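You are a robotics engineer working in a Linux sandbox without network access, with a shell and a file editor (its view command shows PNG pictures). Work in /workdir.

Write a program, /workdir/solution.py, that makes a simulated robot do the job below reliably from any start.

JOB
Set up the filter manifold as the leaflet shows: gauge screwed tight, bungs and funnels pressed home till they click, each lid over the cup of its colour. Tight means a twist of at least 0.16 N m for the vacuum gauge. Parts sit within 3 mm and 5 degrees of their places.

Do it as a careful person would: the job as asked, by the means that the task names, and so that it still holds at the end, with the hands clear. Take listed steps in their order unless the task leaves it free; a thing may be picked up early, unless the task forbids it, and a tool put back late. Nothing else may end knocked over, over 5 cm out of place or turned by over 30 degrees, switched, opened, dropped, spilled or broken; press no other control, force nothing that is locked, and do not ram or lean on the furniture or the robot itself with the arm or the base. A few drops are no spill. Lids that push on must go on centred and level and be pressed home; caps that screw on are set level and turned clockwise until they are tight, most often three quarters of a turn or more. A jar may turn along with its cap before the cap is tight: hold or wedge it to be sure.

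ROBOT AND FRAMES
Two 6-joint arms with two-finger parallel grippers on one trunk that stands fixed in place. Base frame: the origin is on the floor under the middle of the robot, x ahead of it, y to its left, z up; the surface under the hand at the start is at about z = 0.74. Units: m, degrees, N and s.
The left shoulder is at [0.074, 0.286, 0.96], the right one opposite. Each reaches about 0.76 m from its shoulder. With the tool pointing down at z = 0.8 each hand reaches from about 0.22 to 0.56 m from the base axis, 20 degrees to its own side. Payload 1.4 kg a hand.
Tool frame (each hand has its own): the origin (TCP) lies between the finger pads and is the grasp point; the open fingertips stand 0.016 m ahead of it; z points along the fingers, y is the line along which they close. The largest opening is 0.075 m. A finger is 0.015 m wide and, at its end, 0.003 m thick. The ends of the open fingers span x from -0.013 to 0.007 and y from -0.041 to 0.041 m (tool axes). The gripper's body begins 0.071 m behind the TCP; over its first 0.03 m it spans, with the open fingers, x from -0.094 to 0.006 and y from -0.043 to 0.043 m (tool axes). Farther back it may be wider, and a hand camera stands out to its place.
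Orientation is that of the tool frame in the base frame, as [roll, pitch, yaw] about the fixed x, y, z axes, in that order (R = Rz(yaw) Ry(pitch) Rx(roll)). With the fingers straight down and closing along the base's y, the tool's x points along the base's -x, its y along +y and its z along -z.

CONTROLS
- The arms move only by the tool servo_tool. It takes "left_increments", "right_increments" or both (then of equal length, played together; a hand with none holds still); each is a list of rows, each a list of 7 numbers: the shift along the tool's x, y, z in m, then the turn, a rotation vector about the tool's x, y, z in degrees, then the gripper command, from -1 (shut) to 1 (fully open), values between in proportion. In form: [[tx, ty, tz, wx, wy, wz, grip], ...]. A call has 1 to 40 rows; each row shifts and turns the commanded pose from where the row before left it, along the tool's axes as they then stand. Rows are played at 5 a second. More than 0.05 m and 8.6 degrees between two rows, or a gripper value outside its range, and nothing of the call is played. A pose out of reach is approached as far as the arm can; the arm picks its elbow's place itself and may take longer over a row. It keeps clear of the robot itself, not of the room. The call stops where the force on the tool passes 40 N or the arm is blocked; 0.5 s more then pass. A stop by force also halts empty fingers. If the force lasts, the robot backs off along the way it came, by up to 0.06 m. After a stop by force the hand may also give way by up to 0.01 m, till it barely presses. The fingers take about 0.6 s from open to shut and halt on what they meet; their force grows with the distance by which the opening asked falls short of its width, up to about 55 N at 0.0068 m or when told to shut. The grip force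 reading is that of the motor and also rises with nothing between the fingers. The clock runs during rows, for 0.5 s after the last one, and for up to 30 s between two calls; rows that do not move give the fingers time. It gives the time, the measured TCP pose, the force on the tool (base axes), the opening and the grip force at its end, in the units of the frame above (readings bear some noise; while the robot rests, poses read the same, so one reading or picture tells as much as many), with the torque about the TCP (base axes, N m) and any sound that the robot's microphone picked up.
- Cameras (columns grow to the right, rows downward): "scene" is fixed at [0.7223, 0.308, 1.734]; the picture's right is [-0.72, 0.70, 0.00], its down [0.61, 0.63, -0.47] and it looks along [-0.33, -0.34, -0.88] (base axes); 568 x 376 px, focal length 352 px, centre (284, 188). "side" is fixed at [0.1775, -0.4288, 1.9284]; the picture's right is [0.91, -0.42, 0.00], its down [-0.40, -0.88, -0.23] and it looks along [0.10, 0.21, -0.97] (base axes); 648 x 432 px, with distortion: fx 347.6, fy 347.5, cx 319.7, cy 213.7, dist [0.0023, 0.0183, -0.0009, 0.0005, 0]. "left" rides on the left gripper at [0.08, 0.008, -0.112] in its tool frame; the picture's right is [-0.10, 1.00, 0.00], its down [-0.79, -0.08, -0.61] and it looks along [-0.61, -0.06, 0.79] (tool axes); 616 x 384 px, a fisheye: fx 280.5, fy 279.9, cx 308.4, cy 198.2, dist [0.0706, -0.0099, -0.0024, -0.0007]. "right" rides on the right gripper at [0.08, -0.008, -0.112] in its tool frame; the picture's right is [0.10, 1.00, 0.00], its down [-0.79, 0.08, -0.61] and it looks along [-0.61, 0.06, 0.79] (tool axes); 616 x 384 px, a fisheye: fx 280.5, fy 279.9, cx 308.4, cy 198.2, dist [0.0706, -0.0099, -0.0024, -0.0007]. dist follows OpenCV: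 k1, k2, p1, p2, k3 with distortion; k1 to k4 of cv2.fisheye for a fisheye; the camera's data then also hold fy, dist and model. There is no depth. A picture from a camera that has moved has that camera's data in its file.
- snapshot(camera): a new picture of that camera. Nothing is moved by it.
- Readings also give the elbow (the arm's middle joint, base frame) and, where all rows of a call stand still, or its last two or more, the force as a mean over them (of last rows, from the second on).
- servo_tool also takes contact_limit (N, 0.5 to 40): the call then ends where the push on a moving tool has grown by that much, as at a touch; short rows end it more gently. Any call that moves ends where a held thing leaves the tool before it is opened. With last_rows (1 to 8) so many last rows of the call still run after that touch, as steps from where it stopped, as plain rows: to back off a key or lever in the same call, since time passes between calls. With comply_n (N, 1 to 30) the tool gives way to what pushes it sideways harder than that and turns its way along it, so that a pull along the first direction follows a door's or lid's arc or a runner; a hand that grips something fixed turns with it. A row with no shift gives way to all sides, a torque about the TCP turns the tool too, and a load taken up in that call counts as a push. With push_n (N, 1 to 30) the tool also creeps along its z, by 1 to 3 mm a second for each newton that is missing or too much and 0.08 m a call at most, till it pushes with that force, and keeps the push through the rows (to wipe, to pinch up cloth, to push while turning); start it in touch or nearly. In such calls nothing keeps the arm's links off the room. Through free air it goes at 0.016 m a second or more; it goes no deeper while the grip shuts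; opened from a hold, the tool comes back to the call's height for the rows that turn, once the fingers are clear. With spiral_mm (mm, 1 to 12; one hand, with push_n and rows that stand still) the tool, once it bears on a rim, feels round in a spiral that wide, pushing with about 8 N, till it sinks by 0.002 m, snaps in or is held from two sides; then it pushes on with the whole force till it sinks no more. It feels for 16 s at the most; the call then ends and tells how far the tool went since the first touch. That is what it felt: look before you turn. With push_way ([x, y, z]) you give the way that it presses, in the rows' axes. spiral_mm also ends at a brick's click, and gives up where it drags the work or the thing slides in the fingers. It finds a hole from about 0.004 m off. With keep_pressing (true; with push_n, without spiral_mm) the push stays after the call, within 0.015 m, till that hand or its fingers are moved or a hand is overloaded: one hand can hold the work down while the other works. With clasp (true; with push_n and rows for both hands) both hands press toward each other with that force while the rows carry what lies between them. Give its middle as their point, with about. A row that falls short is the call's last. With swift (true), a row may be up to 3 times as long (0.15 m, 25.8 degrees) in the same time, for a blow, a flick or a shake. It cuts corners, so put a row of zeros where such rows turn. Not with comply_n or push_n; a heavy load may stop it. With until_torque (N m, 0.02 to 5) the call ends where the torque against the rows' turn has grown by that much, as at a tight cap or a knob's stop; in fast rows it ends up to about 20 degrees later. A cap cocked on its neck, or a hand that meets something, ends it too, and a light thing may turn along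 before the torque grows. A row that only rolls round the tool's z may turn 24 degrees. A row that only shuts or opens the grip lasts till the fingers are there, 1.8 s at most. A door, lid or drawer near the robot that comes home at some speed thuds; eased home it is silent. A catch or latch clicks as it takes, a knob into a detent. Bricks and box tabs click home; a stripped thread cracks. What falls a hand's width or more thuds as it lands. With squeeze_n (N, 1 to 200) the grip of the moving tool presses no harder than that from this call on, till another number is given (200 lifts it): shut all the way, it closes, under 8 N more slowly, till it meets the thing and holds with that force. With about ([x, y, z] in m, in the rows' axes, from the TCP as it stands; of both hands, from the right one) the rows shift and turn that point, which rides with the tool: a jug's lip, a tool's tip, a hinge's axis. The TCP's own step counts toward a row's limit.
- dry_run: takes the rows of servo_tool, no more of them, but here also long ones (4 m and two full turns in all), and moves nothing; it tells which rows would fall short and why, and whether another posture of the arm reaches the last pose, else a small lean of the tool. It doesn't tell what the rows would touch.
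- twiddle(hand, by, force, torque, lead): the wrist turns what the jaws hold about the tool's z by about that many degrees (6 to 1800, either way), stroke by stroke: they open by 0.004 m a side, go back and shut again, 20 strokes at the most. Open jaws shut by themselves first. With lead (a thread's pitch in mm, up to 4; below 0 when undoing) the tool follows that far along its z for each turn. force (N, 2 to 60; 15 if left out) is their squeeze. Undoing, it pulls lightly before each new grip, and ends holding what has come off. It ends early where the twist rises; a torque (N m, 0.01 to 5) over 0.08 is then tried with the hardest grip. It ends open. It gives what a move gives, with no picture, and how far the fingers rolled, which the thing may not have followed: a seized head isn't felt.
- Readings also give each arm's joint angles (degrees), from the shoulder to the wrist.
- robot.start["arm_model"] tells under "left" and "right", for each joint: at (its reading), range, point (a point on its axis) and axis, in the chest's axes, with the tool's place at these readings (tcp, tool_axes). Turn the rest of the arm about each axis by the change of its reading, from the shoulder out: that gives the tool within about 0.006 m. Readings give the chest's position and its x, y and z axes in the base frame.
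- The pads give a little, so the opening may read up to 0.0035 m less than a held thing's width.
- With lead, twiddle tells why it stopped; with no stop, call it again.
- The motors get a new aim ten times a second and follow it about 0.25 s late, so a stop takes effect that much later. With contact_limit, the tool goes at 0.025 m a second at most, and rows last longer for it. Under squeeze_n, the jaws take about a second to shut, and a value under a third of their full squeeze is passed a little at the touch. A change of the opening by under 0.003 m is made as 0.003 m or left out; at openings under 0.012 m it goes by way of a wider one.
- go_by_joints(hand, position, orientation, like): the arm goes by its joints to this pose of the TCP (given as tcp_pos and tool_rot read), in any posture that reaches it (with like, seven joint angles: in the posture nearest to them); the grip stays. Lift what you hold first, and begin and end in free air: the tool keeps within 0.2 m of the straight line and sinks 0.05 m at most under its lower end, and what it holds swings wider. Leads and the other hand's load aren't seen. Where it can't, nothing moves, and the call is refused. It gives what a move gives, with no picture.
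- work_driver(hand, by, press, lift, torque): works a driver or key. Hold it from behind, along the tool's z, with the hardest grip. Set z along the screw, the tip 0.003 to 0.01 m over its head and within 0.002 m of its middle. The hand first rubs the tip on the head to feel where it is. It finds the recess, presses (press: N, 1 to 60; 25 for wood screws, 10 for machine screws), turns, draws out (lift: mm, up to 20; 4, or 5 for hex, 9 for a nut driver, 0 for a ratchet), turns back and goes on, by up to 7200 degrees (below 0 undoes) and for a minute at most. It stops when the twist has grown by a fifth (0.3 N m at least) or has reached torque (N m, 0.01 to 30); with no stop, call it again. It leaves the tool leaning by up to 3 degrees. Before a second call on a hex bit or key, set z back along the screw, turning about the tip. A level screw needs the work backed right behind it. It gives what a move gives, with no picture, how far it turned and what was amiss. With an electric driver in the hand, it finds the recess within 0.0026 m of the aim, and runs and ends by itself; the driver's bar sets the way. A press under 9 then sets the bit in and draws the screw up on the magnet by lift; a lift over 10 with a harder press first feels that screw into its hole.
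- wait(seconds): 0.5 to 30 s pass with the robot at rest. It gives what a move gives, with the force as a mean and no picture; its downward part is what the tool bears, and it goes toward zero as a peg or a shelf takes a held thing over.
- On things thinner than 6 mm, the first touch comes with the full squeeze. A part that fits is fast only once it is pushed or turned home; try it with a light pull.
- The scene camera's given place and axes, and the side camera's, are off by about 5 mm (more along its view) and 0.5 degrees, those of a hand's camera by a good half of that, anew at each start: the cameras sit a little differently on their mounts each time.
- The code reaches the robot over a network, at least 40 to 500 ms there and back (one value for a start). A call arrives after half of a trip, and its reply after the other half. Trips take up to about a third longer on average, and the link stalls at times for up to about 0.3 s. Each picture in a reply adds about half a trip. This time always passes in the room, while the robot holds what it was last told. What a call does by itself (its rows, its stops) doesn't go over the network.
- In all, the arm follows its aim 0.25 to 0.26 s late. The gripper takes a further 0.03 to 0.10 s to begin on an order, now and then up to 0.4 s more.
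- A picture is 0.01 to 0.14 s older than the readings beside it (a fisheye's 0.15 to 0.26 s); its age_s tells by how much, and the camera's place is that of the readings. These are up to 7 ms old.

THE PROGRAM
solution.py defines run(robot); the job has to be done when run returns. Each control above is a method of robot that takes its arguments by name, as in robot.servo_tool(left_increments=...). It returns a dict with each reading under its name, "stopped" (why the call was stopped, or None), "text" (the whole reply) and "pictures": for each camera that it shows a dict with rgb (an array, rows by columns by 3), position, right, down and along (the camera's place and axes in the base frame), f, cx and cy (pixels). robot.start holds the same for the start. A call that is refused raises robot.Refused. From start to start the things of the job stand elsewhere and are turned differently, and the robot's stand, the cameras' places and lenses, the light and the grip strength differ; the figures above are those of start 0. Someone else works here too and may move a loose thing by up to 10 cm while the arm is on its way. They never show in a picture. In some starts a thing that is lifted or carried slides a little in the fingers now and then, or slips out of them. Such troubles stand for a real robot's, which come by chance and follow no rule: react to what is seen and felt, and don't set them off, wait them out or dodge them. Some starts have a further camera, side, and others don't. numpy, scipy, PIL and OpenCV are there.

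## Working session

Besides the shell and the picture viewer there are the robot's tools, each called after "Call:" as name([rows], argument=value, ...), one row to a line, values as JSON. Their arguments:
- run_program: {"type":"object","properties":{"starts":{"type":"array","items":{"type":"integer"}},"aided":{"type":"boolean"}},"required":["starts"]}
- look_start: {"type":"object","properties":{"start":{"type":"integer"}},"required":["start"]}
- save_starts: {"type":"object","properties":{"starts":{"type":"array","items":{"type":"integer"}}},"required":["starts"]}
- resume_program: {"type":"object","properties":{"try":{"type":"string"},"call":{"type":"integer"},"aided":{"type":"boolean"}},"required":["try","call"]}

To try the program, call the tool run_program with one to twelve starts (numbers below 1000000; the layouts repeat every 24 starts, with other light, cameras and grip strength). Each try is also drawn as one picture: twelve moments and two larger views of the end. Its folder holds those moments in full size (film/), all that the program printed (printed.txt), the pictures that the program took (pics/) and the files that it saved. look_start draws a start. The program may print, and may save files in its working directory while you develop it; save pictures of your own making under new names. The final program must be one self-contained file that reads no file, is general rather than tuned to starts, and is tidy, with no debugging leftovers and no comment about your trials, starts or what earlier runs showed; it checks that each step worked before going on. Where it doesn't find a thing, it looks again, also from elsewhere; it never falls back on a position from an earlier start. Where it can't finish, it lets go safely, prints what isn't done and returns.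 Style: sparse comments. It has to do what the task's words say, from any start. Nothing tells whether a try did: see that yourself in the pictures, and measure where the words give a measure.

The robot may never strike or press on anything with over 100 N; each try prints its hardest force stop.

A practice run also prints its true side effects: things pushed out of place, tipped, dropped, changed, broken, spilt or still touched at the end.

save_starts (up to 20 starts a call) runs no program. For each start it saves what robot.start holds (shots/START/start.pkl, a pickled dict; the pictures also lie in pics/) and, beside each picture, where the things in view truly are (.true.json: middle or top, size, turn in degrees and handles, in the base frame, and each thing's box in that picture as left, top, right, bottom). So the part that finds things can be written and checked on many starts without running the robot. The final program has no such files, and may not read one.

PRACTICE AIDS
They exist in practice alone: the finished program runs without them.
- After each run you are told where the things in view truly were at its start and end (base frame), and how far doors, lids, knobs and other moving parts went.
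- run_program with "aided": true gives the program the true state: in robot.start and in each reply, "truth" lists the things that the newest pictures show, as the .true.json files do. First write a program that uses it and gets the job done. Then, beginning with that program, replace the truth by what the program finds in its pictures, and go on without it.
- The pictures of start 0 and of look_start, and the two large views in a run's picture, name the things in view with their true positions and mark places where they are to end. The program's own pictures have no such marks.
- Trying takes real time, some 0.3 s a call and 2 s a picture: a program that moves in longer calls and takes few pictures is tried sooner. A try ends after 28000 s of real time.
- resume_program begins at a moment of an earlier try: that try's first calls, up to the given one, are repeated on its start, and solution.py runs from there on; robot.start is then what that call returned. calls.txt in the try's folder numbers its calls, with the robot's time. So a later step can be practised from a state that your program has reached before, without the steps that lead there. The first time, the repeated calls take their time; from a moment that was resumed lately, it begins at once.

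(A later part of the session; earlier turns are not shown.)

```bash
cd /workdir && cat src/h_work.py
```

```text
# ---------------------------------------------------------------- the job

# Viewpoints round each shoulder: bearing, radius, height, and the tool's yaw and pitch.
SURVEY = {
    "left": ((10, 0.26, 0.95, 0, -5), (8, 0.47, 0.94, -10, 12), (-14, 0.52, 0.97, 0, 24), (-10, 0.40, 0.94, -75, 5),
             (-35, 0.50, 0.93, 10, 55), (-38, 0.49, 0.96, 0, 18), (-55, 0.42, 0.94, 70, 8), (-30, 0.35, 0.95, 0, 0),
             (-50, 0.25, 0.96, 0, -3)),
    "right": ((45, 0.25, 0.96, 0, -3), (42, 0.40, 0.94, -70, 5), (25, 0.50, 0.97, 0, 22), (10, 0.36, 0.95, 0, 0),
              (0, 0.48, 0.93, 0, 55), (-2, 0.50, 0.97, 0, 22), (-24, 0.55, 0.96, 0, 26), (-35, 0.44, 0.93, 75, 5),
              (-47, 0.54, 0.97, 0, 25), (-28, 0.35, 0.95, 0, 0), (-60, 0.35, 0.97, 0, 3), (-15, 0.23, 0.96, 0, -3))}
SOFT, GENTLE, FIRM = 12, 20, 40
SQUEEZE = {"bung": SOFT, "support": FIRM, "funnel": FIRM}
TIGHT = 0.3
# The greatest lean of the tool at which a part is pressed home without a new grasp.
STEEP_ENOUGH = {"bung": 33, "funnel": 25}
PATIENCE = 12


def posture(arm, bearing, radius, z, yaw, pitch):
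    return arm.ik(flat(shoulder(arm.hand)) + turn(2, bearing) @ [radius, 0, z], tool(bearing + yaw, pitch))[0]


def parked(arm):
    return posture(arm, 49 * SIDE[arm.hand], 0.27, 1.02, 0, 14)


def rise(kind):
    return (SEATS[kind][2] - SEATS[kind][0]) / 1000


class Job:
    """One arm works at a time while the other stays parked."""

    def __init__(self, robot):
        self.arms = [Arm(robot, hand) for hand in SIDE]
        self.arm, self.bench = self.arms[-1], None
        self.setbacks = self.fittings = 0
        self.begun, self.shifted, self.dice = set(), [], np.random.default_rng(0)

    def survey(self):
        views = []
        self.arm.follow([parked(self.arm)])
        for swerve in (0, 8):
            for arm in self.arms:
                for bearing, *rest in SURVEY[arm.hand]:
                    arm.follow([posture(arm, bearing + swerve, *rest)])
                    views.append(arm.snapshot())
                arm.follow([parked(arm)])
            landmarks = calibrate(self.arms, views)
            manifold = find_manifold(views)
            if manifold:
                return Bench(views, landmarks, manifold)
        raise Trouble("the manifold was not found")

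    def use(self, arm):
        if arm is not self.arm:
            self.travel(parked(self.arm))
            self.arm = arm

    def travel(self, goal):
        arm = self.arm
        bodies, step = (self.bench.bodies, 0.03) if arm.held else (self.bench.obstacles, 0.04)
        for _ in range(3):
            arm.follow(find_path(arm, goal, bodies), step)
            if norm(arm.pose[0] - arm.fk(goal)[0]) < 0.03:
                return
        raise Trouble("the arm fell short")

    def choose(self, costs):
        """The easiest grasp, by preference for the arm in use; after setbacks others get their turn."""
        if np.isinf(costs.min()):
            raise Trouble("no room for the hand")
        change = [[0.2 * (arm is not self.arm)] for arm in self.arms]
        return np.argmin(costs + change + 0.4 * max(self.setbacks - 1, 0) * self.dice.exponential(size=costs.shape))

    def search(self):
        """Looks over the bench until nothing is missing, beginning near the hand."""
        bench, here, views = self.bench, self.arm.pose[0], []
        points = [(arm, posture(arm, bearing + self.dice.uniform(-4, 4), *rest))
                  for arm in self.arms for bearing, *rest in SURVEY[arm.hand]]
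        for arm, q in sorted(points, key=lambda s: norm(s[0].fk(s[1])[0] - here) + 0.2 * (s[0] is not self.arm)):
            self.use(arm)
            arm.grip = 1
            postures = raised(arm, q)
            self.travel(postures[np.argmax(np.minimum(slack(arm, postures, bench.obstacles), 0.028))])
            views.append(arm.look())
            bench.review(views[-1])
            bench.find_again(views)
            if not bench.astray and not bench.missing():
                return
        bench.find_missing(views, 0.65 * LIKELY)
        bench.doubted.clear()

    def approach(self, arm, gap, p, R, body, find, checks=0):
        """Brings the hand to a planned pose, which follows the body as each new view finds it."""
        self.use(arm)
        arm.grip = 2 * gap / OPEN - 1
        way = way_out(p, R) if gap else Z
        self.travel(arm.reach(p + HOVER * way, R))
        lowest = 0.0
        for lift in [0.025, 0] + [0] * checks:
            view = arm.look()
            seen = find(view)
            ray = seen.middle - view.p
            seen.move(max(lowest - seen.middle[2], 0) * (Z - flat(ray) / max(-ray[2], norm(flat(ray)))))
            if norm(seen.middle - body.middle) > 0.018:
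                raise Trouble(f"a {body.kind} has moved")
            swing = align(flat(body.axis), flat(seen.axis)) if abs(body.axis[2]) < 0.9 else np.eye(3)
            goal = seen.middle + swing @ (p - body.middle) + lift * way
            if norm(goal - arm.pose[0]) < 0.004:
                break
            if arm.settle(goal, swing @ R, 0.003 if lift else 0.001):
                # The table was met early, so the body is nearer than it looked.
                lowest = min(arm.pose[0][2] - p[2], 0.009) + body.middle[2]
        return seen

    def grasp(self, arm, width, p, R, body, find, squeeze):
        seen = self.approach(arm, opening(width, R), p, R, body, find, checks=2)
        arm.set_gap(0, squeeze_n=squeeze)
        if abs(arm.gap - width) > 0.005:
            arm.set_gap(0)
        if not -0.008 < arm.gap - width < 0.005:
            arm.set_gap(opening(width, R))
            raise Trouble(f"the fingers missed a {body.kind}")
        return seen

    def let_go(self):
        """Frees the hand after a setback; a held part goes back on the table."""
        arm = self.arm
        if arm.held:
            arm.set_gap(0)
        for rest in find_rests(self.bench, arm)[:3] if arm.laden else ():
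            with contextlib.suppress(Trouble):
                if arm.laden:
                    arm.line(arm.pose[0] + 0.04 * Z)
                    return self.set_down(*rest)
        if arm.laden:
            arm.lower(2.5, 0.3)
        self.withdraw()

    def withdraw(self):
        arm = self.arm
        arm.held = None
        if arm.gap > EMPTY:
            arm.set_gap(opening(arm.gap, arm.pose[1]))
        p, R = arm.pose
        arm.line(p + np.clip(1.04 - p[2], 0, HOVER) * (way_out(p, R) if arm.gap > EMPTY else Z), step=0.015)

    def loose_finder(self, part):
        sightings = []

        def find(view):
            if sightings and self.bench.shown(view, part) < 0.45:
                return sightings[-1]
            seen = self.bench.refit(view, part)
            if seen.quality < AGREEING:
                self.bench.forget(part)
                raise Trouble(f"a {part.kind} is not where it was")
            part.move(flat(seen.middle - part.middle), seen.R @ part.R.T, part.middle)
            if not sightings and self.bench.review(view):
                raise Trouble("something nearby has moved")
            sightings.append(seen)
            return seen

        return find

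    def seated_finder(self, place):
        sightings = []

        def find(view):
            part, slot, _ = self.bench.inspect(view, place)
            if part and norm(flat(part.p - slot.p)) < 0.014 and angle(part.axis, Z) < 16:
                sightings.append(slot if part.kind == "gauge" else part)
            elif len(sightings) < 2:
                self.bench.reopen(place, part)
            return sightings[-1]

        return find

    def pick(self, part, arm, width, p, R):
        aside = (part.middle - p) @ R[:, 1]
        seen = self.grasp(arm, width, p, R, part.at(part.p), self.loose_finder(part), SQUEEZE.get(part.kind, GENTLE))
        p, R = arm.pose
        seen.move(R[:, 1] * (aside + (p - seen.middle) @ R[:, 1]))
        self.bench.loose.remove(part)
        fit([arm.look()], [seen], [TRUNK, *self.bench.bodies], [2, 2, 0, 1, 1, 3], pivot=p)
        arm.hold(seen)
        arm.heard = ""
        arm.line(p + HOVER * way_out(p, R), step=0.015)

    def drag(self, part, arm, p, R, shift):
        self.approach(arm, 0, p + 0.008 * Z, R, part.at(part.p), self.loose_finder(part))
        self.bench.loose.remove(part)
        if arm.lower(3, 0.02):
            arm.line(arm.pose[0] + shift, step=0.004, **arm.pressing(4))
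        self.withdraw()

    def set_down(self, target, R):
        arm = self.arm
        way = way_out(*arm.bringing(target, R, 0))
        self.travel(arm.reach(*arm.bringing(target, R, HOVER * way)))
        arm.check_load(arm.look())
        arm.settle(*arm.bringing(target, R, 0.008 * way), 0.002)
        arm.lower(2.5, 0.04)
        if arm.load.middle[2] > target.middle[2] + 0.015:
            raise Trouble(f"a {target.kind} did not reach the table")
        self.bench.loose.append(target.at(target.p + flat(arm.load.p - target.p)))
        self.withdraw()

    def insert(self, place, R):
        arm, kind = self.arm, place[0]
        home, entered, _ = np.divide(SEATS[kind], 1000)
        self.fittings += 1
        self.travel(arm.reach(*arm.bringing(self.bench.slot(*place), R, (rise(kind) + 0.028) * Z)))
        view = arm.look()
        slot = self.bench.aim(view, place, arm.check_load(view))
        # A single view is least sure of the distance, so a part that rides on the rim is tried nearer and farther.
        frame = turn(2, heading(slot.p - view.p) + 180 * (angle(R[:, 2], -Z) > 33))
        for offset in ((0, 0), (2.5, 0), (-2.5, 0), (5, 0), (0, 2), (0, -2), (-5, 0)):
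            arm.line(*arm.bringing(slot, R, (rise(kind) + 0.012) * Z), 0.01)
            view = arm.look()
            slot = self.bench.aim(view, place, arm.check_load(view))
            arm.settle(*arm.bringing(slot, R, frame @ [*offset, 4] / 1000 + rise(kind) * Z))
            bearing = arm.lower(7 if kind == "bung" else 3.5, rise(kind) + 0.014)
            if arm.clicked or bearing and arm.load.p[2] - slot.p[2] < entered - home:
                arm.held = None
                return self.bench.seated.append(place)
            if not bearing:
                break
        raise Trouble(f"a {kind} would not go in")

    def click(self, forces):
        """Presses ever harder until the part snaps home, then eases off so that the arm doesn't spring back."""
        for force in forces:
            if not self.arm.clicked:
                self.arm.press(force, 1.2)
        for force in (10, 4):
            self.arm.press(force, 0.6)

    def carry(self, start, stop, place=None):
        choice = self.choose(start.costs + stop.costs)
        arm, _, _, R = stop.hold(choice)
        self.pick(start.body, *start.hold(choice))
        if not place:
            return self.set_down(stop.body, R)
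        self.insert(place, R)
        if angle(R[:, 2], -Z) < STEEP_ENOUGH.get(place[0], -1):
            arm.set_gap(0, squeeze_n=FIRM)
            self.click((10, 18, 23))
        self.withdraw()
        if arm.clicked and place[0] in STEEP_ENOUGH:
            self.bench.done.append(place)

    def hold_at(self, place):
        stop = Stop(self.arms, self.bench.slot(*place), self.bench.neighbours(place), 0.003)
        return *stop.hold(self.choose(stop.costs)), stop.body

    def press_home(self, place):
        """Presses a bung with the fingertips, a funnel in a firm grasp."""
        arm, width, p, R, part = self.hold_at(place)
        arm.heard = ""
        if part.kind == "bung":
            self.approach(arm, 0.022, part.top + 0.005 * Z - R @ FINGERTIP, R, part, self.seated_finder(place))
            arm.lower(5, 0.02)
        else:
            self.grasp(arm, width, p, R, part, self.seated_finder(place), GENTLE)
            if "thud" in arm.heard:
                # What has fallen may be the disc, which a funnel that is home would shut out.
                arm.hold(part)
                self.fittings = 2
                self.bench.reopen(place, None)
            arm.set_gap(0, squeeze_n=FIRM + 5 * self.setbacks)
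        self.click((12, 19, 25, 30))
        self.withdraw()
        return arm.clicked

    def screw(self, place):
        gauge = self.bench.slot(*place)
        width, gap, grip_at = GRIPS["gauge"][0][0] / 1000, 0.062, 0.031 * Z
        arm, frames = longest_stroke(self.arms, gauge, grip_at, gap, self.bench.neighbours(place))
        p = grip_at + self.grasp(arm, width, gauge.p + grip_at, frames[0], gauge, self.seated_finder(place), FIRM).p
        stroke, stops = arm.ik(p + 0 * frames[:, 0], frames)[0], 0
        for _ in range(int(2600 / (STROKE_STEP * len(frames))) + 2):
            stops = stops + 1 if arm.follow(stroke[1:], until_torque=TIGHT, **arm.pressing(3)) else 0
            if stops == 2:
                break
            arm.set_gap(gap)
            arm.follow(stroke[norm(stroke - arm.joints).argmin()::-1])
            arm.settle(p, frames[0], 0.0012)
            arm.set_gap(0)
        self.withdraw()
        return stops == 2

    def centre(self, place):
        """Nips a disc across the line that it was last held along, which brings it off its support's rim."""
        disc = self.bench.slot(*place)
        arm, frames = longest_stroke(self.arms, disc, 0.0245 * Z, 0.066, self.bench.neighbours(place))
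        for _ in range(3):
            R = frames[np.argmin(np.maximum(abs(frames[:, :, 1] @ self.arm.pose[1][:, 1]), 0.1))]
            self.approach(arm, 0.066, disc.p + 0.0245 * Z, R, disc, self.seated_finder(place))
            for gap in (0.05, 0.0395):
                arm.set_gap(gap)
            self.withdraw()
            present, _, straight = self.bench.inspect(arm.look(), place)
            if straight:
                break
        return bool(present)

    def inspect(self, place):
        p, R = self.arm.pose
        if norm(flat(p - self.bench.slot(*place).p)) > 0.06 or angle(R[:, 2], -Z) > 45:
            arm, _, p, R, _ = self.hold_at(place)
            self.use(arm)
            self.travel(arm.reach(p + HOVER * Z, R))
        return self.bench.inspect(self.arm.look(), place)

    def secure(self, place):
        """Finishes a part that has been set at its place, and checks how it sits."""
        finish = {"gauge": self.screw, "bung": self.press_home, "disc": self.centre, "funnel": self.press_home}
        if not (place[0] in finish and finish[place[0]](place)):
            part, _, straight = self.inspect(place)
            if not straight:
                self.bench.reopen(place, part)
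            if place[0] in finish:
                raise Trouble(f"a {place[0]} did not come home")
        self.bench.done.append(place)

    def check_stacks(self):
        """Makes sure that the topmost part over each cup is still there."""
        for place in {index: (kind, index) for kind, index in PLACES[1:] if (kind, index) in self.bench.done}.values():
            part, _, straight = self.inspect(place)
            if not part or place[0] == "lid" and not straight:
                self.bench.reopen(place, part)

    def start_of(self, part):
        return Stop(self.arms, part, without(self.bench.bodies, part))

    def goal_of(self, place):
        slot = self.bench.slot(*place)
        return Stop(self.arms, slot, self.bench.clear_of(place), rise(place[0]) + 0.005, [slot.p - 0.057 * Z])

    def shift_aside(self, part):
        goal = self.goal_of(self.bench.open_places(part.kind)[0])
        cost, route = find_route(self.bench, self.start_of(part), goal, direct=False)
        if np.isfinite(cost):
            self.carry(*route[:2])
            self.shifted.append(self.bench.loose[-1])
        return np.isfinite(cost)

    def make_room(self):
        """Moves a part out of a spot that the growing stacks would shut off; tells whether there was one."""
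        bench, order = self.bench, list(SEATS)
        for part in around(bench.loose, bench.manifold.middle, 0.3):
            step = order.index(part.kind)
            later = [body for body in without(bench.loose, part) if order.index(body.kind) >= step]
            stacks = [bench.slot(*place) for place in PLACES if order.index(place[0]) <= step]
            then = Stop(self.arms, part, bench.fixed + [bench.manifold] + stacks + later).costs.min()
            if then > HOP and self.start_of(part).costs.min() + HOP < then and self.shift_aside(part):
                return True
        return False

    def bring(self, kind):
        """Takes the most awkward part of this kind to its place, or a step nearer."""
        goals = {place: self.goal_of(place) for place in self.bench.open_places(kind)}
        starts = [self.start_of(part) for part in self.bench.loose if part.kind == kind]
        if not starts:
            self.setbacks += 3
            raise Trouble(f"a {kind} was not found")
        for start in sorted(starts, key=lambda stop: (stop.body.p[2] < TABLE + 0.05, -stop.costs.min())):
            place = min((place for place in goals if goals[place].body.colour == start.body.colour),
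                        key=lambda place: best_route(start, [], goals[place])[0] - 2 * min(goals[place].costs.min(), 9))
            cost, route = find_route(self.bench, start, goals[place])
            if np.isfinite(cost):
                return self.carry(*route[:2], place if len(route) == 2 else None)
        self.free_up(starts[self.setbacks % len(starts)])

    def free_up(self, start):
        """Helps a part that has no way to its place: moves a neighbour, turns it over or draws it nearer."""
        bench, part = self.bench, start.body
        if any(map(self.shift_aside, around(without(bench.loose, part, *self.shifted), part.middle, 0.08))):
            return
        if stop := find_turn(bench, start):
            self.carry(start, stop)
            bench.loose.pop()
        elif plan := find_drag(self.arms, part, without(bench.bodies, part)):
            self.drag(part, *plan)
        else:
            bench.forget(part)
            raise Trouble(f"a {part.kind} is out of reach")

    def step(self, kind):
        """Does the next thing for the parts of this kind."""
        bench = self.bench
        if bench.astray or any(name == kind or self.setbacks == 1 for name, _ in bench.missing()):
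            self.search()
        waiting = without(bench.seated, *bench.done)
        if waiting:
            self.secure(waiting[0])
        elif self.fittings >= 2:
            self.fittings = 0
            self.check_stacks()
        elif kind in self.begun or not self.make_room():
            self.begun.add(kind)
            self.bring(kind)
        if not self.undone():
            self.check_stacks()

    def undone(self):
        return [place for place in PLACES if not self.bench or place not in self.bench.done]

    def work(self):
        self.bench = self.survey()
        for count in range(len(PLACES)):
            self.setbacks, self.fittings, self.shifted = 0, 0, []
            for _ in range(2 * PATIENCE):
                try:
                    self.step(self.undone()[0][0])
                except Trouble:
                    self.setbacks += 1
                    if self.setbacks >= PATIENCE:
                        raise
                    with contextlib.suppress(Trouble):
                        self.let_go()
                if len(self.bench.done) > count:
                    break
            else:
                raise Trouble("no headway")


def run(robot):
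    job = Job(robot)
    try:
        job.work()
    except Trouble as trouble:
        names = [kind if kind == "gauge" else f"{kind} over the {COLOURS[index]} cup" for kind, index in job.undone()]
        print(f"Gave up: {trouble}. Not done: {', '.join(names)}.")
        with contextlib.suppress(Trouble):
            job.let_go()
    if job.bench:
        with contextlib.suppress(Trouble):
            job.travel(parked(job.arm))
```

Call:
run_program(starts=[132,133,134,135,136,137,138,139,140,141,142,143])

```text
start 132: the program ran to its end; ended at 1212 s after 792 calls; force stops 0; side effects: none; picture: runs/036_start132/film.png
truly, at the start (base frame, m): vacuum manifold middle [0.54, -0.141, 0.78], turned -90.0 degrees; filter support middle [0.498, -0.478, 0.768], turned -117.0 degrees; porous disc middle [0.407, -0.166, 0.745], turned 113.0 degrees; red funnel lid middle [0.349, -0.018, 0.754], turned 28.0 degrees; filter support middle [0.575, -0.596, 0.768], turned 34.0 degrees; porous disc middle [0.496, -0.576, 0.745], turned -108.0 degrees; green funnel lid middle [0.331, 0.09, 0.754], turned 7.0 degrees; filter support middle [0.792, -0.478, 0.768], turned 92.0 degrees; porous disc middle [0.775, -0.406, 0.745], turned -63.0 degrees; blue funnel lid middle [0.59, 0.155, 0.754], turned 26.0 degrees; rubber bung middle [0.637, -0.138, 0.754], turned -114.0 degrees; filter funnel middle [0.688, 0.17, 0.768], turned 10.0 degrees; rubber bung middle [0.421, 0.083, 0.754], turned 56.0 degrees; filter funnel middle [0.562, 0.274, 0.768], turned -126.0 degrees; rubber bung middle [0.398, 0.174, 0.754], turned -74.0 degrees; filter funnel middle [0.373, 0.249, 0.768], turned -12.0 degrees
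truly, at the end (base frame, m): vacuum manifold middle [0.54, -0.141, 0.78], turned -90.0 degrees; filter support middle [0.54, -0.1, 0.836], turned -70.0 degrees; porous disc middle [0.54, -0.1, 0.864], turned 114.0 degrees; red funnel lid middle [0.54, -0.01, 0.938], turned 16.0 degrees; filter support middle [0.54, -0.011, 0.836], turned 107.0 degrees; porous disc middle [0.54, -0.011, 0.864], turned -36.0 degrees; green funnel lid middle [0.54, -0.099, 0.938], turned -28.0 degrees; filter support middle [0.54, -0.19, 0.836], turned 180.0 degrees; porous disc middle [0.54, -0.191, 0.864], turned -50.0 degrees; blue funnel lid middle [0.54, -0.19, 0.938], turned -21.0 degrees; rubber bung middle [0.54, -0.01, 0.818], turned -72.0 degrees; filter funnel middle [0.54, -0.011, 0.894], turned 85.0 degrees; rubber bung middle [0.54, -0.1, 0.818], turned 33.0 degrees; filter funnel middle [0.54, -0.1, 0.894], turned -164.0 degrees; rubber bung middle [0.54, -0.19, 0.818], turned -123.0 degrees; filter funnel middle [0.54, -0.19, 0.894], turned 25.0 degrees

start 133: the program ran to its end; ended at 961 s after 592 calls; force stops 0; side effects: none; picture: runs/036_start133/film.png
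truly, at the start (base frame, m): vacuum manifold middle [0.438, -0.282, 0.78], turned -87.0 degrees; filter support middle [0.305, -0.773, 0.768], turned -43.0 degrees; porous disc middle [0.564, -0.417, 0.745], turned 44.0 degrees; red funnel lid middle [0.685, 0.068, 0.754], turned 138.0 degrees; filter support middle [0.508, -0.797, 0.768], turned -46.0 degrees; porous disc middle [0.313, -0.426, 0.745], turned -94.0 degrees; green funnel lid middle [0.257, -0.205, 0.754], turned -134.0 degrees; filter support middle [0.367, -0.559, 0.768], turned -71.0 degrees; porous disc middle [0.426, -0.695, 0.745], turned 10.0 degrees; blue funnel lid middle [0.253, 0.056, 0.754], turned 33.0 degrees; rubber bung middle [0.359, 0.087, 0.754], turned -44.0 degrees; filter funnel middle [0.283, -0.053, 0.768], turned -175.0 degrees; rubber bung middle [0.487, 0.101, 0.754], turned -25.0 degrees; filter funnel middle [0.566, -0.042, 0.768], turned -30.0 degrees; rubber bung middle [0.434, -0.027, 0.754], turned 102.0 degrees; filter funnel middle [0.287, 0.166, 0.768], turned 169.0 degrees
truly, at the end (base frame, m): vacuum manifold middle [0.438, -0.282, 0.78], turned -87.0 degrees; filter support middle [0.44, -0.332, 0.836], turned 17.0 degrees; porous disc middle [0.436, -0.242, 0.864], turned 30.0 degrees; red funnel lid middle [0.431, -0.153, 0.938], turned 114.0 degrees; filter support middle [0.432, -0.152, 0.836], turned 27.0 degrees; porous disc middle [0.432, -0.152, 0.864], turned -35.0 degrees; green funnel lid middle [0.435, -0.243, 0.938], turned 166.0 degrees; filter support middle [0.435, -0.242, 0.836], turned -23.0 degrees; blue funnel lid middle [0.44, -0.331, 0.938], turned -40.0 degrees; rubber bung middle [0.44, -0.332, 0.818], turned -92.0 degrees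; filter funnel middle [0.435, -0.242, 0.894], turned -170.0 degrees; rubber bung middle [0.432, -0.152, 0.818], turned -50.0 degrees; filter funnel middle [0.432, -0.152, 0.894], turned -73.0 degrees; rubber bung middle [0.436, -0.242, 0.818], turned 78.0 degrees; filter funnel middle [0.44, -0.332, 0.894], turned -122.0 degrees; vacuum gauge middle [0.443, -0.407, 0.816], turned 14.0 degrees

start 134: the program ran to its end; ended at 961 s after 582 calls; force stops 0; side effects: none; picture: runs/036_start134/film.png
truly, at the start (base frame, m): vacuum manifold middle [0.441, -0.326, 0.78], turned -7.0 degrees; filter support middle [0.332, -0.476, 0.768], turned -89.0 degrees; porous disc middle [0.332, -0.616, 0.745], turned -122.0 degrees; red funnel lid middle [0.419, -0.05, 0.754], turned -171.0 degrees; filter support middle [0.435, -0.501, 0.768], turned -98.0 degrees; porous disc middle [0.645, -0.572, 0.745], turned -25.0 degrees; green funnel lid middle [0.501, 0.14, 0.754], turned 113.0 degrees; filter support middle [0.344, -0.717, 0.768], turned -23.0 degrees; porous disc middle [0.402, -0.637, 0.745], turned -161.0 degrees; blue funnel lid middle [0.578, -0.002, 0.754], turned 12.0 degrees; rubber bung middle [0.575, -0.117, 0.754], turned -27.0 degrees; filter funnel middle [0.292, -0.121, 0.768], turned -105.0 degrees; rubber bung middle [0.617, 0.082, 0.754], turned -143.0 degrees; filter funnel middle [0.294, 0.051, 0.768], turned -162.0 degrees; rubber bung middle [0.571, -0.197, 0.754], turned -109.0 degrees; filter funnel middle [0.419, -0.182, 0.768], turned 98.0 degrees
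truly, at the end (base frame, m): vacuum manifold middle [0.441, -0.326, 0.78], turned -7.0 degrees; filter support middle [0.311, -0.311, 0.836], turned -52.0 degrees; porous disc middle [0.401, -0.321, 0.864], turned -73.0 degrees; red funnel lid middle [0.31, -0.311, 0.938], turned 153.0 degrees; filter support middle [0.401, -0.321, 0.836], turned -75.0 degrees; porous disc middle [0.311, -0.311, 0.864], turned -10.0 degrees; green funnel lid middle [0.401, -0.321, 0.938], turned 65.0 degrees; filter support middle [0.49, -0.332, 0.836], turned 38.0 degrees; porous disc middle [0.49, -0.332, 0.864], turned -112.0 degrees; blue funnel lid middle [0.49, -0.332, 0.938], turned -22.0 degrees; rubber bung middle [0.49, -0.332, 0.818], turned 71.0 degrees; filter funnel middle [0.49, -0.332, 0.894], turned -96.0 degrees; rubber bung middle [0.401, -0.321, 0.818], turned -179.0 degrees; filter funnel middle [0.311, -0.311, 0.894], turned 110.0 degrees; rubber bung middle [0.311, -0.311, 0.818], turned -61.0 degrees; filter funnel middle [0.401, -0.321, 0.894], turned -95.0 degrees

start 135: the program ran to its end; ended at 887 s after 611 calls; force stops 0; side effects: none; picture: runs/036_start135/film.png
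truly, at the start (base frame, m): vacuum manifold middle [0.502, -0.333, 0.78], turned -90.0 degrees; filter support middle [0.601, -0.587, 0.768], turned -109.0 degrees; porous disc middle [0.421, -0.593, 0.745], turned -21.0 degrees; red funnel lid middle [0.686, -0.056, 0.754], turned 125.0 degrees; filter support middle [0.333, -0.833, 0.768], turned 12.0 degrees; porous disc middle [0.302, -0.541, 0.745], turned -78.0 degrees; green funnel lid middle [0.344, -0.365, 0.754], turned -106.0 degrees; filter support middle [0.433, -0.863, 0.768], turned 116.0 degrees; porous disc middle [0.399, -0.695, 0.745], turned -62.0 degrees; blue funnel lid middle [0.627, -0.181, 0.754], turned 118.0 degrees; rubber bung middle [0.366, -0.202, 0.754], turned 15.0 degrees; filter funnel middle [0.414, -0.073, 0.768], turned -21.0 degrees; rubber bung middle [0.521, 0.003, 0.754], turned 172.0 degrees; filter funnel middle [0.463, 0.129, 0.768], turned 5.0 degrees; rubber bung middle [0.29, -0.013, 0.754], turned -144.0 degrees; filter funnel middle [0.314, 0.101, 0.768], turned -94.0 degrees
truly, at the end (base frame, m): vacuum manifold middle [0.502, -0.333, 0.78], turned -90.0 degrees; filter support middle [0.503, -0.383, 0.836], turned -97.0 degrees; porous disc middle [0.502, -0.383, 0.864], turned 4.0 degrees; red funnel lid middle [0.502, -0.202, 0.938], turned 124.0 degrees; filter support middle [0.502, -0.293, 0.836], turned 72.0 degrees; porous disc middle [0.501, -0.293, 0.864], turned -29.0 degrees; green funnel lid middle [0.502, -0.294, 0.938], turned -94.0 degrees; filter support middle [0.502, -0.203, 0.836], turned -172.0 degrees; porous disc middle [0.502, -0.202, 0.864], turned -1.0 degrees; blue funnel lid middle [0.503, -0.382, 0.938], turned 142.0 degrees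; rubber bung middle [0.502, -0.383, 0.818], turned -8.0 degrees; filter funnel middle [0.502, -0.293, 0.894], turned 95.0 degrees; rubber bung middle [0.502, -0.203, 0.818], turned 148.0 degrees; filter funnel middle [0.502, -0.203, 0.894], turned 120.0 degrees; rubber bung middle [0.502, -0.293, 0.818], turned 167.0 degrees; filter funnel middle [0.503, -0.383, 0.894], turned -168.0 degrees

start 136: the program ran to its end; ended at 948 s after 589 calls; force stops 0; side effects: none; picture: runs/036_start136/film.png
truly, at the start (base frame, m): vacuum manifold middle [0.459, -0.245, 0.78], turned -90.0 degrees; filter support middle [0.314, -0.351, 0.768], turned -35.0 degrees; porous disc middle [0.579, -0.412, 0.745], turned -137.0 degrees; red funnel lid middle [0.248, -0.138, 0.754], turned 115.0 degrees; filter support middle [0.409, -0.742, 0.768], turned 143.0 degrees; porous disc middle [0.598, -0.209, 0.745], turned -46.0 degrees; green funnel lid middle [0.564, 0.01, 0.754], turned 122.0 degrees; filter support middle [0.615, -0.574, 0.768], turned 52.0 degrees; porous disc middle [0.367, -0.445, 0.745], turned 0.0 degrees; blue funnel lid middle [0.467, 0.11, 0.754], turned -114.0 degrees; rubber bung middle [0.354, 0.058, 0.754], turned 107.0 degrees; filter funnel middle [0.436, 0.001, 0.768], turned 66.0 degrees; rubber bung middle [0.584, 0.128, 0.754], turned 40.0 degrees; filter funnel middle [0.256, 0.056, 0.768], turned -164.0 degrees; rubber bung middle [0.264, 0.157, 0.754], turned 159.0 degrees; filter funnel middle [0.494, 0.212, 0.768], turned -116.0 degrees
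truly, at the end (base frame, m): vacuum manifold middle [0.458, -0.245, 0.78], turned -91.0 degrees; filter support middle [0.458, -0.295, 0.836], turned -23.0 degrees; porous disc middle [0.46, -0.114, 0.864], turned -126.0 degrees; red funnel lid middle [0.459, -0.114, 0.938], turned 55.0 degrees; filter support middle [0.459, -0.204, 0.836], turned -158.0 degrees; porous disc middle [0.459, -0.204, 0.864], turned 61.0 degrees; green funnel lid middle [0.459, -0.205, 0.938], turned 121.0 degrees; filter support middle [0.46, -0.114, 0.836], turned 100.0 degrees; porous disc middle [0.458, -0.295, 0.864], turned 25.0 degrees; blue funnel lid middle [0.458, -0.295, 0.938], turned -163.0 degrees; rubber bung middle [0.459, -0.204, 0.818], turned 71.0 degrees; filter funnel middle [0.459, -0.204, 0.894], turned -76.0 degrees; rubber bung middle [0.46, -0.114, 0.818], turned 3.0 degrees; filter funnel middle [0.46, -0.114, 0.894], turned -155.0 degrees; rubber bung middle [0.458, -0.294, 0.818], turned 93.0 degrees; filter funnel middle [0.458, -0.295, 0.894], turned 120.0 degrees

start 137: the program ran to its end; ended at 1122 s after 687 calls; force stops 0; side effects: none; picture: runs/036_start137/film.png
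truly, at the start (base frame, m): vacuum manifold middle [0.469, -0.118, 0.78], turned -90.0 degrees; filter support middle [0.469, -0.54, 0.768], turned 81.0 degrees; porous disc middle [0.716, -0.479, 0.745], turned 119.0 degrees; red funnel lid middle [0.404, 0.21, 0.754], turned -89.0 degrees; filter support middle [0.58, -0.093, 0.768], turned 41.0 degrees; porous disc middle [0.362, -0.505, 0.745], turned 123.0 degrees; green funnel lid middle [0.351, -0.078, 0.754], turned 40.0 degrees; filter support middle [0.45, -0.406, 0.768], turned -121.0 degrees; porous disc middle [0.721, -0.347, 0.745], turned 26.0 degrees; blue funnel lid middle [0.672, 0.276, 0.754], turned 19.0 degrees; rubber bung middle [0.389, 0.125, 0.754], turned 146.0 degrees; filter funnel middle [0.581, 0.058, 0.768], turned -77.0 degrees; rubber bung middle [0.328, 0.2, 0.754], turned -74.0 degrees; filter funnel middle [0.571, 0.173, 0.768], turned 66.0 degrees; rubber bung middle [0.309, 0.288, 0.754], turned -158.0 degrees; filter funnel middle [0.521, 0.296, 0.768], turned -142.0 degrees
truly, at the end (base frame, m): vacuum manifold middle [0.47, -0.118, 0.78], turned -90.0 degrees; filter support middle [0.47, -0.168, 0.836], turned 142.0 degrees; porous disc middle [0.469, -0.078, 0.864], turned 178.0 degrees; red funnel lid middle [0.47, 0.013, 0.938], turned -113.0 degrees; filter support middle [0.47, 0.012, 0.836], turned 52.0 degrees; porous disc middle [0.47, -0.167, 0.864], turned 172.0 degrees; green funnel lid middle [0.469, -0.077, 0.938], turned 49.0 degrees; filter support middle [0.47, -0.078, 0.836], turned -85.0 degrees; porous disc middle [0.47, 0.012, 0.864], turned 82.0 degrees; blue funnel lid middle [0.47, -0.167, 0.938], turned -31.0 degrees; rubber bung middle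 [0.469, 0.012, 0.818], turned 138.0 degrees; filter funnel middle [0.47, 0.012, 0.894], turned 71.0 degrees; rubber bung middle [0.47, -0.078, 0.818], turned -111.0 degrees; filter funnel middle [0.47, -0.168, 0.894], turned 132.0 degrees; rubber bung middle [0.47, -0.168, 0.818], turned 146.0 degrees; filter funnel middle [0.47, -0.078, 0.894], turned -179.0 degrees

start 138: the program ran to its end; ended at 1151 s after 797 calls; force stops 0; side effects: none; picture: runs/036_start138/film.png
truly, at the start (base frame, m): vacuum manifold middle [0.496, -0.193, 0.78], turned -91.0 degrees; filter support middle [0.732, -0.614, 0.768], turned -27.0 degrees; porous disc middle [0.435, -0.432, 0.745], turned 152.0 degrees; red funnel lid middle [0.425, 0.163, 0.754], turned -110.0 degrees; filter support middle [0.64, -0.702, 0.768], turned -136.0 degrees; porous disc middle [0.319, -0.253, 0.745], turned 16.0 degrees; green funnel lid middle [0.353, -0.111, 0.754], turned -143.0 degrees; filter support middle [0.455, -0.52, 0.768], turned 91.0 degrees; porous disc middle [0.645, -0.595, 0.745], turned -130.0 degrees; blue funnel lid middle [0.632, 0.144, 0.754], turned -68.0 degrees; rubber bung middle [0.59, -0.171, 0.754], turned -172.0 degrees; filter funnel middle [0.355, 0.023, 0.768], turned 153.0 degrees; rubber bung middle [0.277, -0.191, 0.754], turned -7.0 degrees; filter funnel middle [0.451, 0.038, 0.768], turned -75.0 degrees; rubber bung middle [0.54, 0.155, 0.754], turned -146.0 degrees; filter funnel middle [0.693, 0.25, 0.768], turned -46.0 degrees
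truly, at the end (base frame, m): vacuum manifold middle [0.496, -0.193, 0.78], turned -91.0 degrees; filter support middle [0.496, -0.153, 0.836], turned -21.0 degrees; porous disc middle [0.496, -0.152, 0.864], turned -162.0 degrees; red funnel lid middle [0.498, -0.063, 0.938], turned -135.0 degrees; filter support middle [0.498, -0.063, 0.836], turned -78.0 degrees; porous disc middle [0.495, -0.242, 0.864], turned 5.0 degrees; green funnel lid middle [0.496, -0.153, 0.938], turned -155.0 degrees; filter support middle [0.495, -0.243, 0.836], turned 128.0 degrees; porous disc middle [0.498, -0.062, 0.864], turned -96.0 degrees; blue funnel lid middle [0.495, -0.243, 0.938], turned -128.0 degrees; rubber bung middle [0.498, -0.063, 0.818], turned -160.0 degrees; filter funnel middle [0.495, -0.243, 0.894], turned 156.0 degrees; rubber bung middle [0.497, -0.153, 0.818], turned -49.0 degrees; filter funnel middle [0.496, -0.153, 0.894], turned 60.0 degrees; rubber bung middle [0.495, -0.243, 0.818], turned -149.0 degrees; filter funnel middle [0.498, -0.063, 0.894], turned -8.0 degrees

start 139: the program ran to its end; ended at 977 s after 613 calls; force stops 0; side effects: none; picture: runs/036_start139/film.png
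truly, at the start (base frame, m): vacuum manifold middle [0.449, -0.242, 0.78], turned -35.0 degrees; filter support middle [0.443, -0.466, 0.768], turned 79.0 degrees; porous disc middle [0.295, -0.435, 0.745], turned 15.0 degrees; red funnel lid middle [0.287, -0.014, 0.754], turned -92.0 degrees; filter support middle [0.607, -0.612, 0.768], turned 145.0 degrees; porous disc middle [0.633, -0.61, 0.745], turned -123.0 degrees; green funnel lid middle [0.514, 0.079, 0.754], turned -178.0 degrees; filter support middle [0.739, -0.511, 0.768], turned 106.0 degrees; porous disc middle [0.514, -0.745, 0.745], turned -110.0 degrees; blue funnel lid middle [0.394, -0.048, 0.754], turned -89.0 degrees; rubber bung middle [0.529, -0.047, 0.754], turned 124.0 degrees; filter funnel middle [0.359, 0.1, 0.768], turned 144.0 degrees; rubber bung middle [0.494, 0.189, 0.754], turned 133.0 degrees; filter funnel middle [0.675, 0.183, 0.768], turned -120.0 degrees; rubber bung middle [0.271, 0.198, 0.754], turned -16.0 degrees; filter funnel middle [0.572, 0.174, 0.777], turned -103.0 degrees
truly, at the end (base frame, m): vacuum manifold middle [0.45, -0.242, 0.78], turned -35.0 degrees; filter support middle [0.343, -0.168, 0.836], turned 125.0 degrees; porous disc middle [0.49, -0.271, 0.864], turned 63.0 degrees; red funnel lid middle [0.343, -0.168, 0.938], turned -116.0 degrees; filter support middle [0.49, -0.271, 0.836], turned 170.0 degrees; porous disc middle [0.417, -0.219, 0.864], turned -87.0 degrees; green funnel lid middle [0.416, -0.22, 0.938], turned 158.0 degrees; filter support middle [0.416, -0.219, 0.836], turned 152.0 degrees; porous disc middle [0.343, -0.167, 0.864], turned -37.0 degrees; blue funnel lid middle [0.49, -0.271, 0.938], turned -113.0 degrees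; rubber bung middle [0.49, -0.271, 0.818], turned 102.0 degrees; filter funnel middle [0.49, -0.271, 0.894], turned -96.0 degrees; rubber bung middle [0.343, -0.168, 0.818], turned 85.0 degrees; filter funnel middle [0.416, -0.219, 0.894], turned -45.0 degrees; rubber bung middle [0.416, -0.219, 0.818], turned -77.0 degrees; filter funnel middle [0.343, -0.168, 0.894], turned -151.0 degrees

start 140: the program ran to its end; ended at 881 s after 582 calls; force stops 0; side effects: none; picture: runs/036_start140/film.png
truly, at the start (base frame, m): vacuum manifold middle [0.44, -0.241, 0.78], turned -90.0 degrees; filter support middle [0.566, -0.202, 0.768], turned -72.0 degrees; porous disc middle [0.654, -0.589, 0.745], turned -46.0 degrees; red funnel lid middle [0.556, 0.12, 0.754], turned -19.0 degrees; filter support middle [0.3, -0.277, 0.768], turned -31.0 degrees; porous disc middle [0.548, -0.401, 0.745], turned -59.0 degrees; green funnel lid middle [0.247, -0.066, 0.754], turned 103.0 degrees; filter support middle [0.307, -0.603, 0.768], turned -14.0 degrees; porous disc middle [0.667, -0.505, 0.745], turned 8.0 degrees; blue funnel lid middle [0.668, 0.126, 0.754], turned -16.0 degrees; rubber bung middle [0.216, 0.025, 0.754], turned 34.0 degrees; filter funnel middle [0.267, -0.163, 0.768], turned -104.0 degrees; rubber bung middle [0.332, 0.038, 0.754], turned -148.0 degrees; filter funnel middle [0.419, 0.031, 0.768], turned 163.0 degrees; rubber bung middle [0.281, 0.108, 0.754], turned -37.0 degrees; filter funnel middle [0.449, 0.243, 0.768], turned -150.0 degrees
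truly, at the end (base frame, m): vacuum manifold middle [0.44, -0.241, 0.78], turned -90.0 degrees; filter support middle [0.44, -0.11, 0.836], turned -60.0 degrees; porous disc middle [0.44, -0.29, 0.864], turned 15.0 degrees; red funnel lid middle [0.441, -0.111, 0.938], turned -43.0 degrees; filter support middle [0.44, -0.2, 0.836], turned -56.0 degrees; porous disc middle [0.44, -0.2, 0.864], turned -12.0 degrees; green funnel lid middle [0.439, -0.201, 0.938], turned 30.0 degrees; filter support middle [0.44, -0.29, 0.836], turned 30.0 degrees; porous disc middle [0.44, -0.111, 0.864], turned 70.0 degrees; blue funnel lid middle [0.44, -0.291, 0.938], turned -76.0 degrees; rubber bung middle [0.44, -0.29, 0.818], turned -38.0 degrees; filter funnel middle [0.44, -0.29, 0.894], turned 178.0 degrees; rubber bung middle [0.44, -0.11, 0.818], turned 160.0 degrees; filter funnel middle [0.44, -0.2, 0.894], turned 177.0 degrees; rubber bung middle [0.44, -0.2, 0.818], turned -33.0 degrees; filter funnel middle [0.44, -0.11, 0.894], turned 132.0 degrees

start 141: the program ran to its end; ended at 1218 s after 717 calls; force stops 0; side effects: none; picture: runs/036_start141/film.png
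truly, at the start (base frame, m): vacuum manifold middle [0.479, -0.242, 0.78], turned -91.0 degrees; filter support middle [0.469, -0.477, 0.768], turned -54.0 degrees; porous disc middle [0.31, -0.37, 0.745], turned -116.0 degrees; red funnel lid middle [0.328, -0.043, 0.754], turned -104.0 degrees; filter support middle [0.595, -0.479, 0.758], turned -119.0 degrees; porous disc middle [0.481, -0.6, 0.745], turned -24.0 degrees; green funnel lid middle [0.584, -0.062, 0.754], turned -179.0 degrees; filter support middle [0.599, -0.726, 0.768], turned -96.0 degrees; porous disc middle [0.306, -0.51, 0.745], turned 152.0 degrees; blue funnel lid middle [0.413, 0.078, 0.754], turned 63.0 degrees; rubber bung middle [0.362, -0.294, 0.754], turned -145.0 degrees; filter funnel middle [0.604, -0.277, 0.768], turned -50.0 degrees; rubber bung middle [0.268, 0.135, 0.754], turned 22.0 degrees; filter funnel middle [0.583, 0.111, 0.768], turned -107.0 degrees; rubber bung middle [0.417, 0.217, 0.754], turned -129.0 degrees; filter funnel middle [0.503, 0.221, 0.768], turned -3.0 degrees
truly, at the end (base frame, m): vacuum manifold middle [0.478, -0.243, 0.78], turned -90.0 degrees; filter support middle [0.478, -0.292, 0.836], turned -30.0 degrees; red funnel lid middle [0.478, -0.112, 0.938], turned -128.0 degrees; filter support middle [0.478, -0.112, 0.836], turned -111.0 degrees; porous disc middle [0.478, -0.202, 0.864], turned 1.0 degrees; green funnel lid middle [0.478, -0.202, 0.938], turned -155.0 degrees; filter support middle [0.478, -0.202, 0.836], turned -85.0 degrees; porous disc middle [0.478, -0.292, 0.864], turned -171.0 degrees; blue funnel lid middle [0.478, -0.292, 0.938], turned 63.0 degrees; rubber bung middle [0.478, -0.202, 0.818], turned -145.0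 degrees; filter funnel middle [0.478, -0.292, 0.894], turned -108.0 degrees; rubber bung middle [0.478, -0.292, 0.818], turned -39.0 degrees; filter funnel middle [0.478, -0.112, 0.894], turned 81.0 degrees; rubber bung middle [0.478, -0.112, 0.818], turned -168.0 degrees; filter funnel middle [0.478, -0.202, 0.894], turned -144.0 degrees; vacuum gauge middle [0.478, -0.367, 0.816], turned -105.0 degrees

start 142: the program ran to its end; ended at 978 s after 657 calls; force stops 0; side effects: none; picture: runs/036_start142/film.png
truly, at the start (base frame, m): vacuum manifold middle [0.49, -0.291, 0.78], turned -90.0 degrees; filter support middle [0.278, -0.381, 0.768], turned 127.0 degrees; porous disc middle [0.731, -0.606, 0.745], turned 77.0 degrees; red funnel lid middle [0.284, 0.179, 0.754], turned -178.0 degrees; filter support middle [0.597, -0.573, 0.758], turned 87.0 degrees; porous disc middle [0.611, -0.418, 0.745], turned 167.0 degrees; green funnel lid middle [0.436, 0.032, 0.754], turned 14.0 degrees; filter support middle [0.291, -0.473, 0.768], turned 164.0 degrees; porous disc middle [0.35, -0.658, 0.745], turned -27.0 degrees; blue funnel lid middle [0.298, -0.113, 0.754], turned -77.0 degrees; rubber bung middle [0.609, -0.252, 0.754], turned 91.0 degrees; filter funnel middle [0.322, 0.093, 0.768], turned 3.0 degrees; rubber bung middle [0.304, -0.246, 0.754], turned 155.0 degrees; filter funnel middle [0.386, -0.112, 0.768], turned 91.0 degrees; rubber bung middle [0.388, 0.165, 0.754], turned 175.0 degrees; filter funnel middle [0.639, 0.0, 0.768], turned 5.0 degrees
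truly, at the end (base frame, m): vacuum manifold middle [0.49, -0.291, 0.78], turned -90.0 degrees; filter support middle [0.49, -0.16, 0.836], turned -160.0 degrees; porous disc middle [0.49, -0.34, 0.864], turned 90.0 degrees; red funnel lid middle [0.489, -0.16, 0.938], turned 138.0 degrees; filter support middle [0.49, -0.34, 0.836], turned 98.0 degrees; porous disc middle [0.49, -0.161, 0.864], turned 146.0 degrees; green funnel lid middle [0.489, -0.25, 0.938], turned -22.0 degrees; filter support middle [0.49, -0.25, 0.836], turned -147.0 degrees; porous disc middle [0.49, -0.251, 0.864], turned 23.0 degrees; blue funnel lid middle [0.489, -0.34, 0.938], turned -125.0 degrees; rubber bung middle [0.49, -0.16, 0.818], turned 103.0 degrees; filter funnel middle [0.49, -0.25, 0.894], turned -166.0 degrees; rubber bung middle [0.49, -0.25, 0.818], turned 154.0 degrees; filter funnel middle [0.49, -0.34, 0.894], turned -121.0 degrees; rubber bung middle [0.489, -0.34, 0.818], turned 128.0 degrees; filter funnel middle [0.49, -0.16, 0.894], turned -83.0 degrees

start 143: the program ran to its end; ended at 1193 s after 623 calls; force stops 0; side effects: none; picture: runs/036_start143/film.png
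truly, at the start (base frame, m): vacuum manifold middle [0.434, -0.208, 0.78], turned 0.0 degrees; filter support middle [0.344, -0.42, 0.768], turned 98.0 degrees; porous disc middle [0.614, -0.625, 0.745], turned 76.0 degrees; red funnel lid middle [0.549, -0.084, 0.754], turned 158.0 degrees; filter support middle [0.317, -0.507, 0.768], turned 117.0 degrees; porous disc middle [0.49, -0.724, 0.745], turned -147.0 degrees; green funnel lid middle [0.339, 0.02, 0.754], turned 104.0 degrees; filter support middle [0.701, -0.513, 0.768], turned 30.0 degrees; porous disc middle [0.421, -0.311, 0.745], turned -15.0 degrees; blue funnel lid middle [0.632, 0.203, 0.754], turned -58.0 degrees; rubber bung middle [0.724, 0.126, 0.754], turned 42.0 degrees; filter funnel middle [0.438, 0.077, 0.768], turned -1.0 degrees; rubber bung middle [0.325, 0.116, 0.754], turned 60.0 degrees; filter funnel middle [0.543, 0.03, 0.768], turned 35.0 degrees; rubber bung middle [0.435, -0.039, 0.754], turned -82.0 degrees; filter funnel middle [0.504, 0.189, 0.768], turned 136.0 degrees
truly, at the end (base frame, m): vacuum manifold middle [0.434, -0.208, 0.78], turned 0.0 degrees; filter support middle [0.304, -0.208, 0.836], turned 145.0 degrees; porous disc middle [0.483, -0.208, 0.864], turned 83.0 degrees; red funnel lid middle [0.304, -0.209, 0.938], turned 158.0 degrees; filter support middle [0.394, -0.208, 0.836], turned 165.0 degrees; porous disc middle [0.394, -0.208, 0.864], turned -85.0 degrees; green funnel lid middle [0.393, -0.208, 0.938], turned 68.0 degrees; filter support middle [0.484, -0.208, 0.836], turned 64.0 degrees; porous disc middle [0.304, -0.209, 0.864], turned 10.0 degrees; blue funnel lid middle [0.483, -0.208, 0.938], turned -118.0 degrees; rubber bung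 middle [0.484, -0.208, 0.818], turned -3.0 degrees; filter funnel middle [0.394, -0.208, 0.894], turned 91.0 degrees; rubber bung middle [0.304, -0.208, 0.818], turned -13.0 degrees; filter funnel middle [0.304, -0.208, 0.894], turned 99.0 degrees; rubber bung middle [0.394, -0.208, 0.818], turned -106.0 degrees; filter funnel middle [0.484, -0.208, 0.894], turned 90.0 degrees
```

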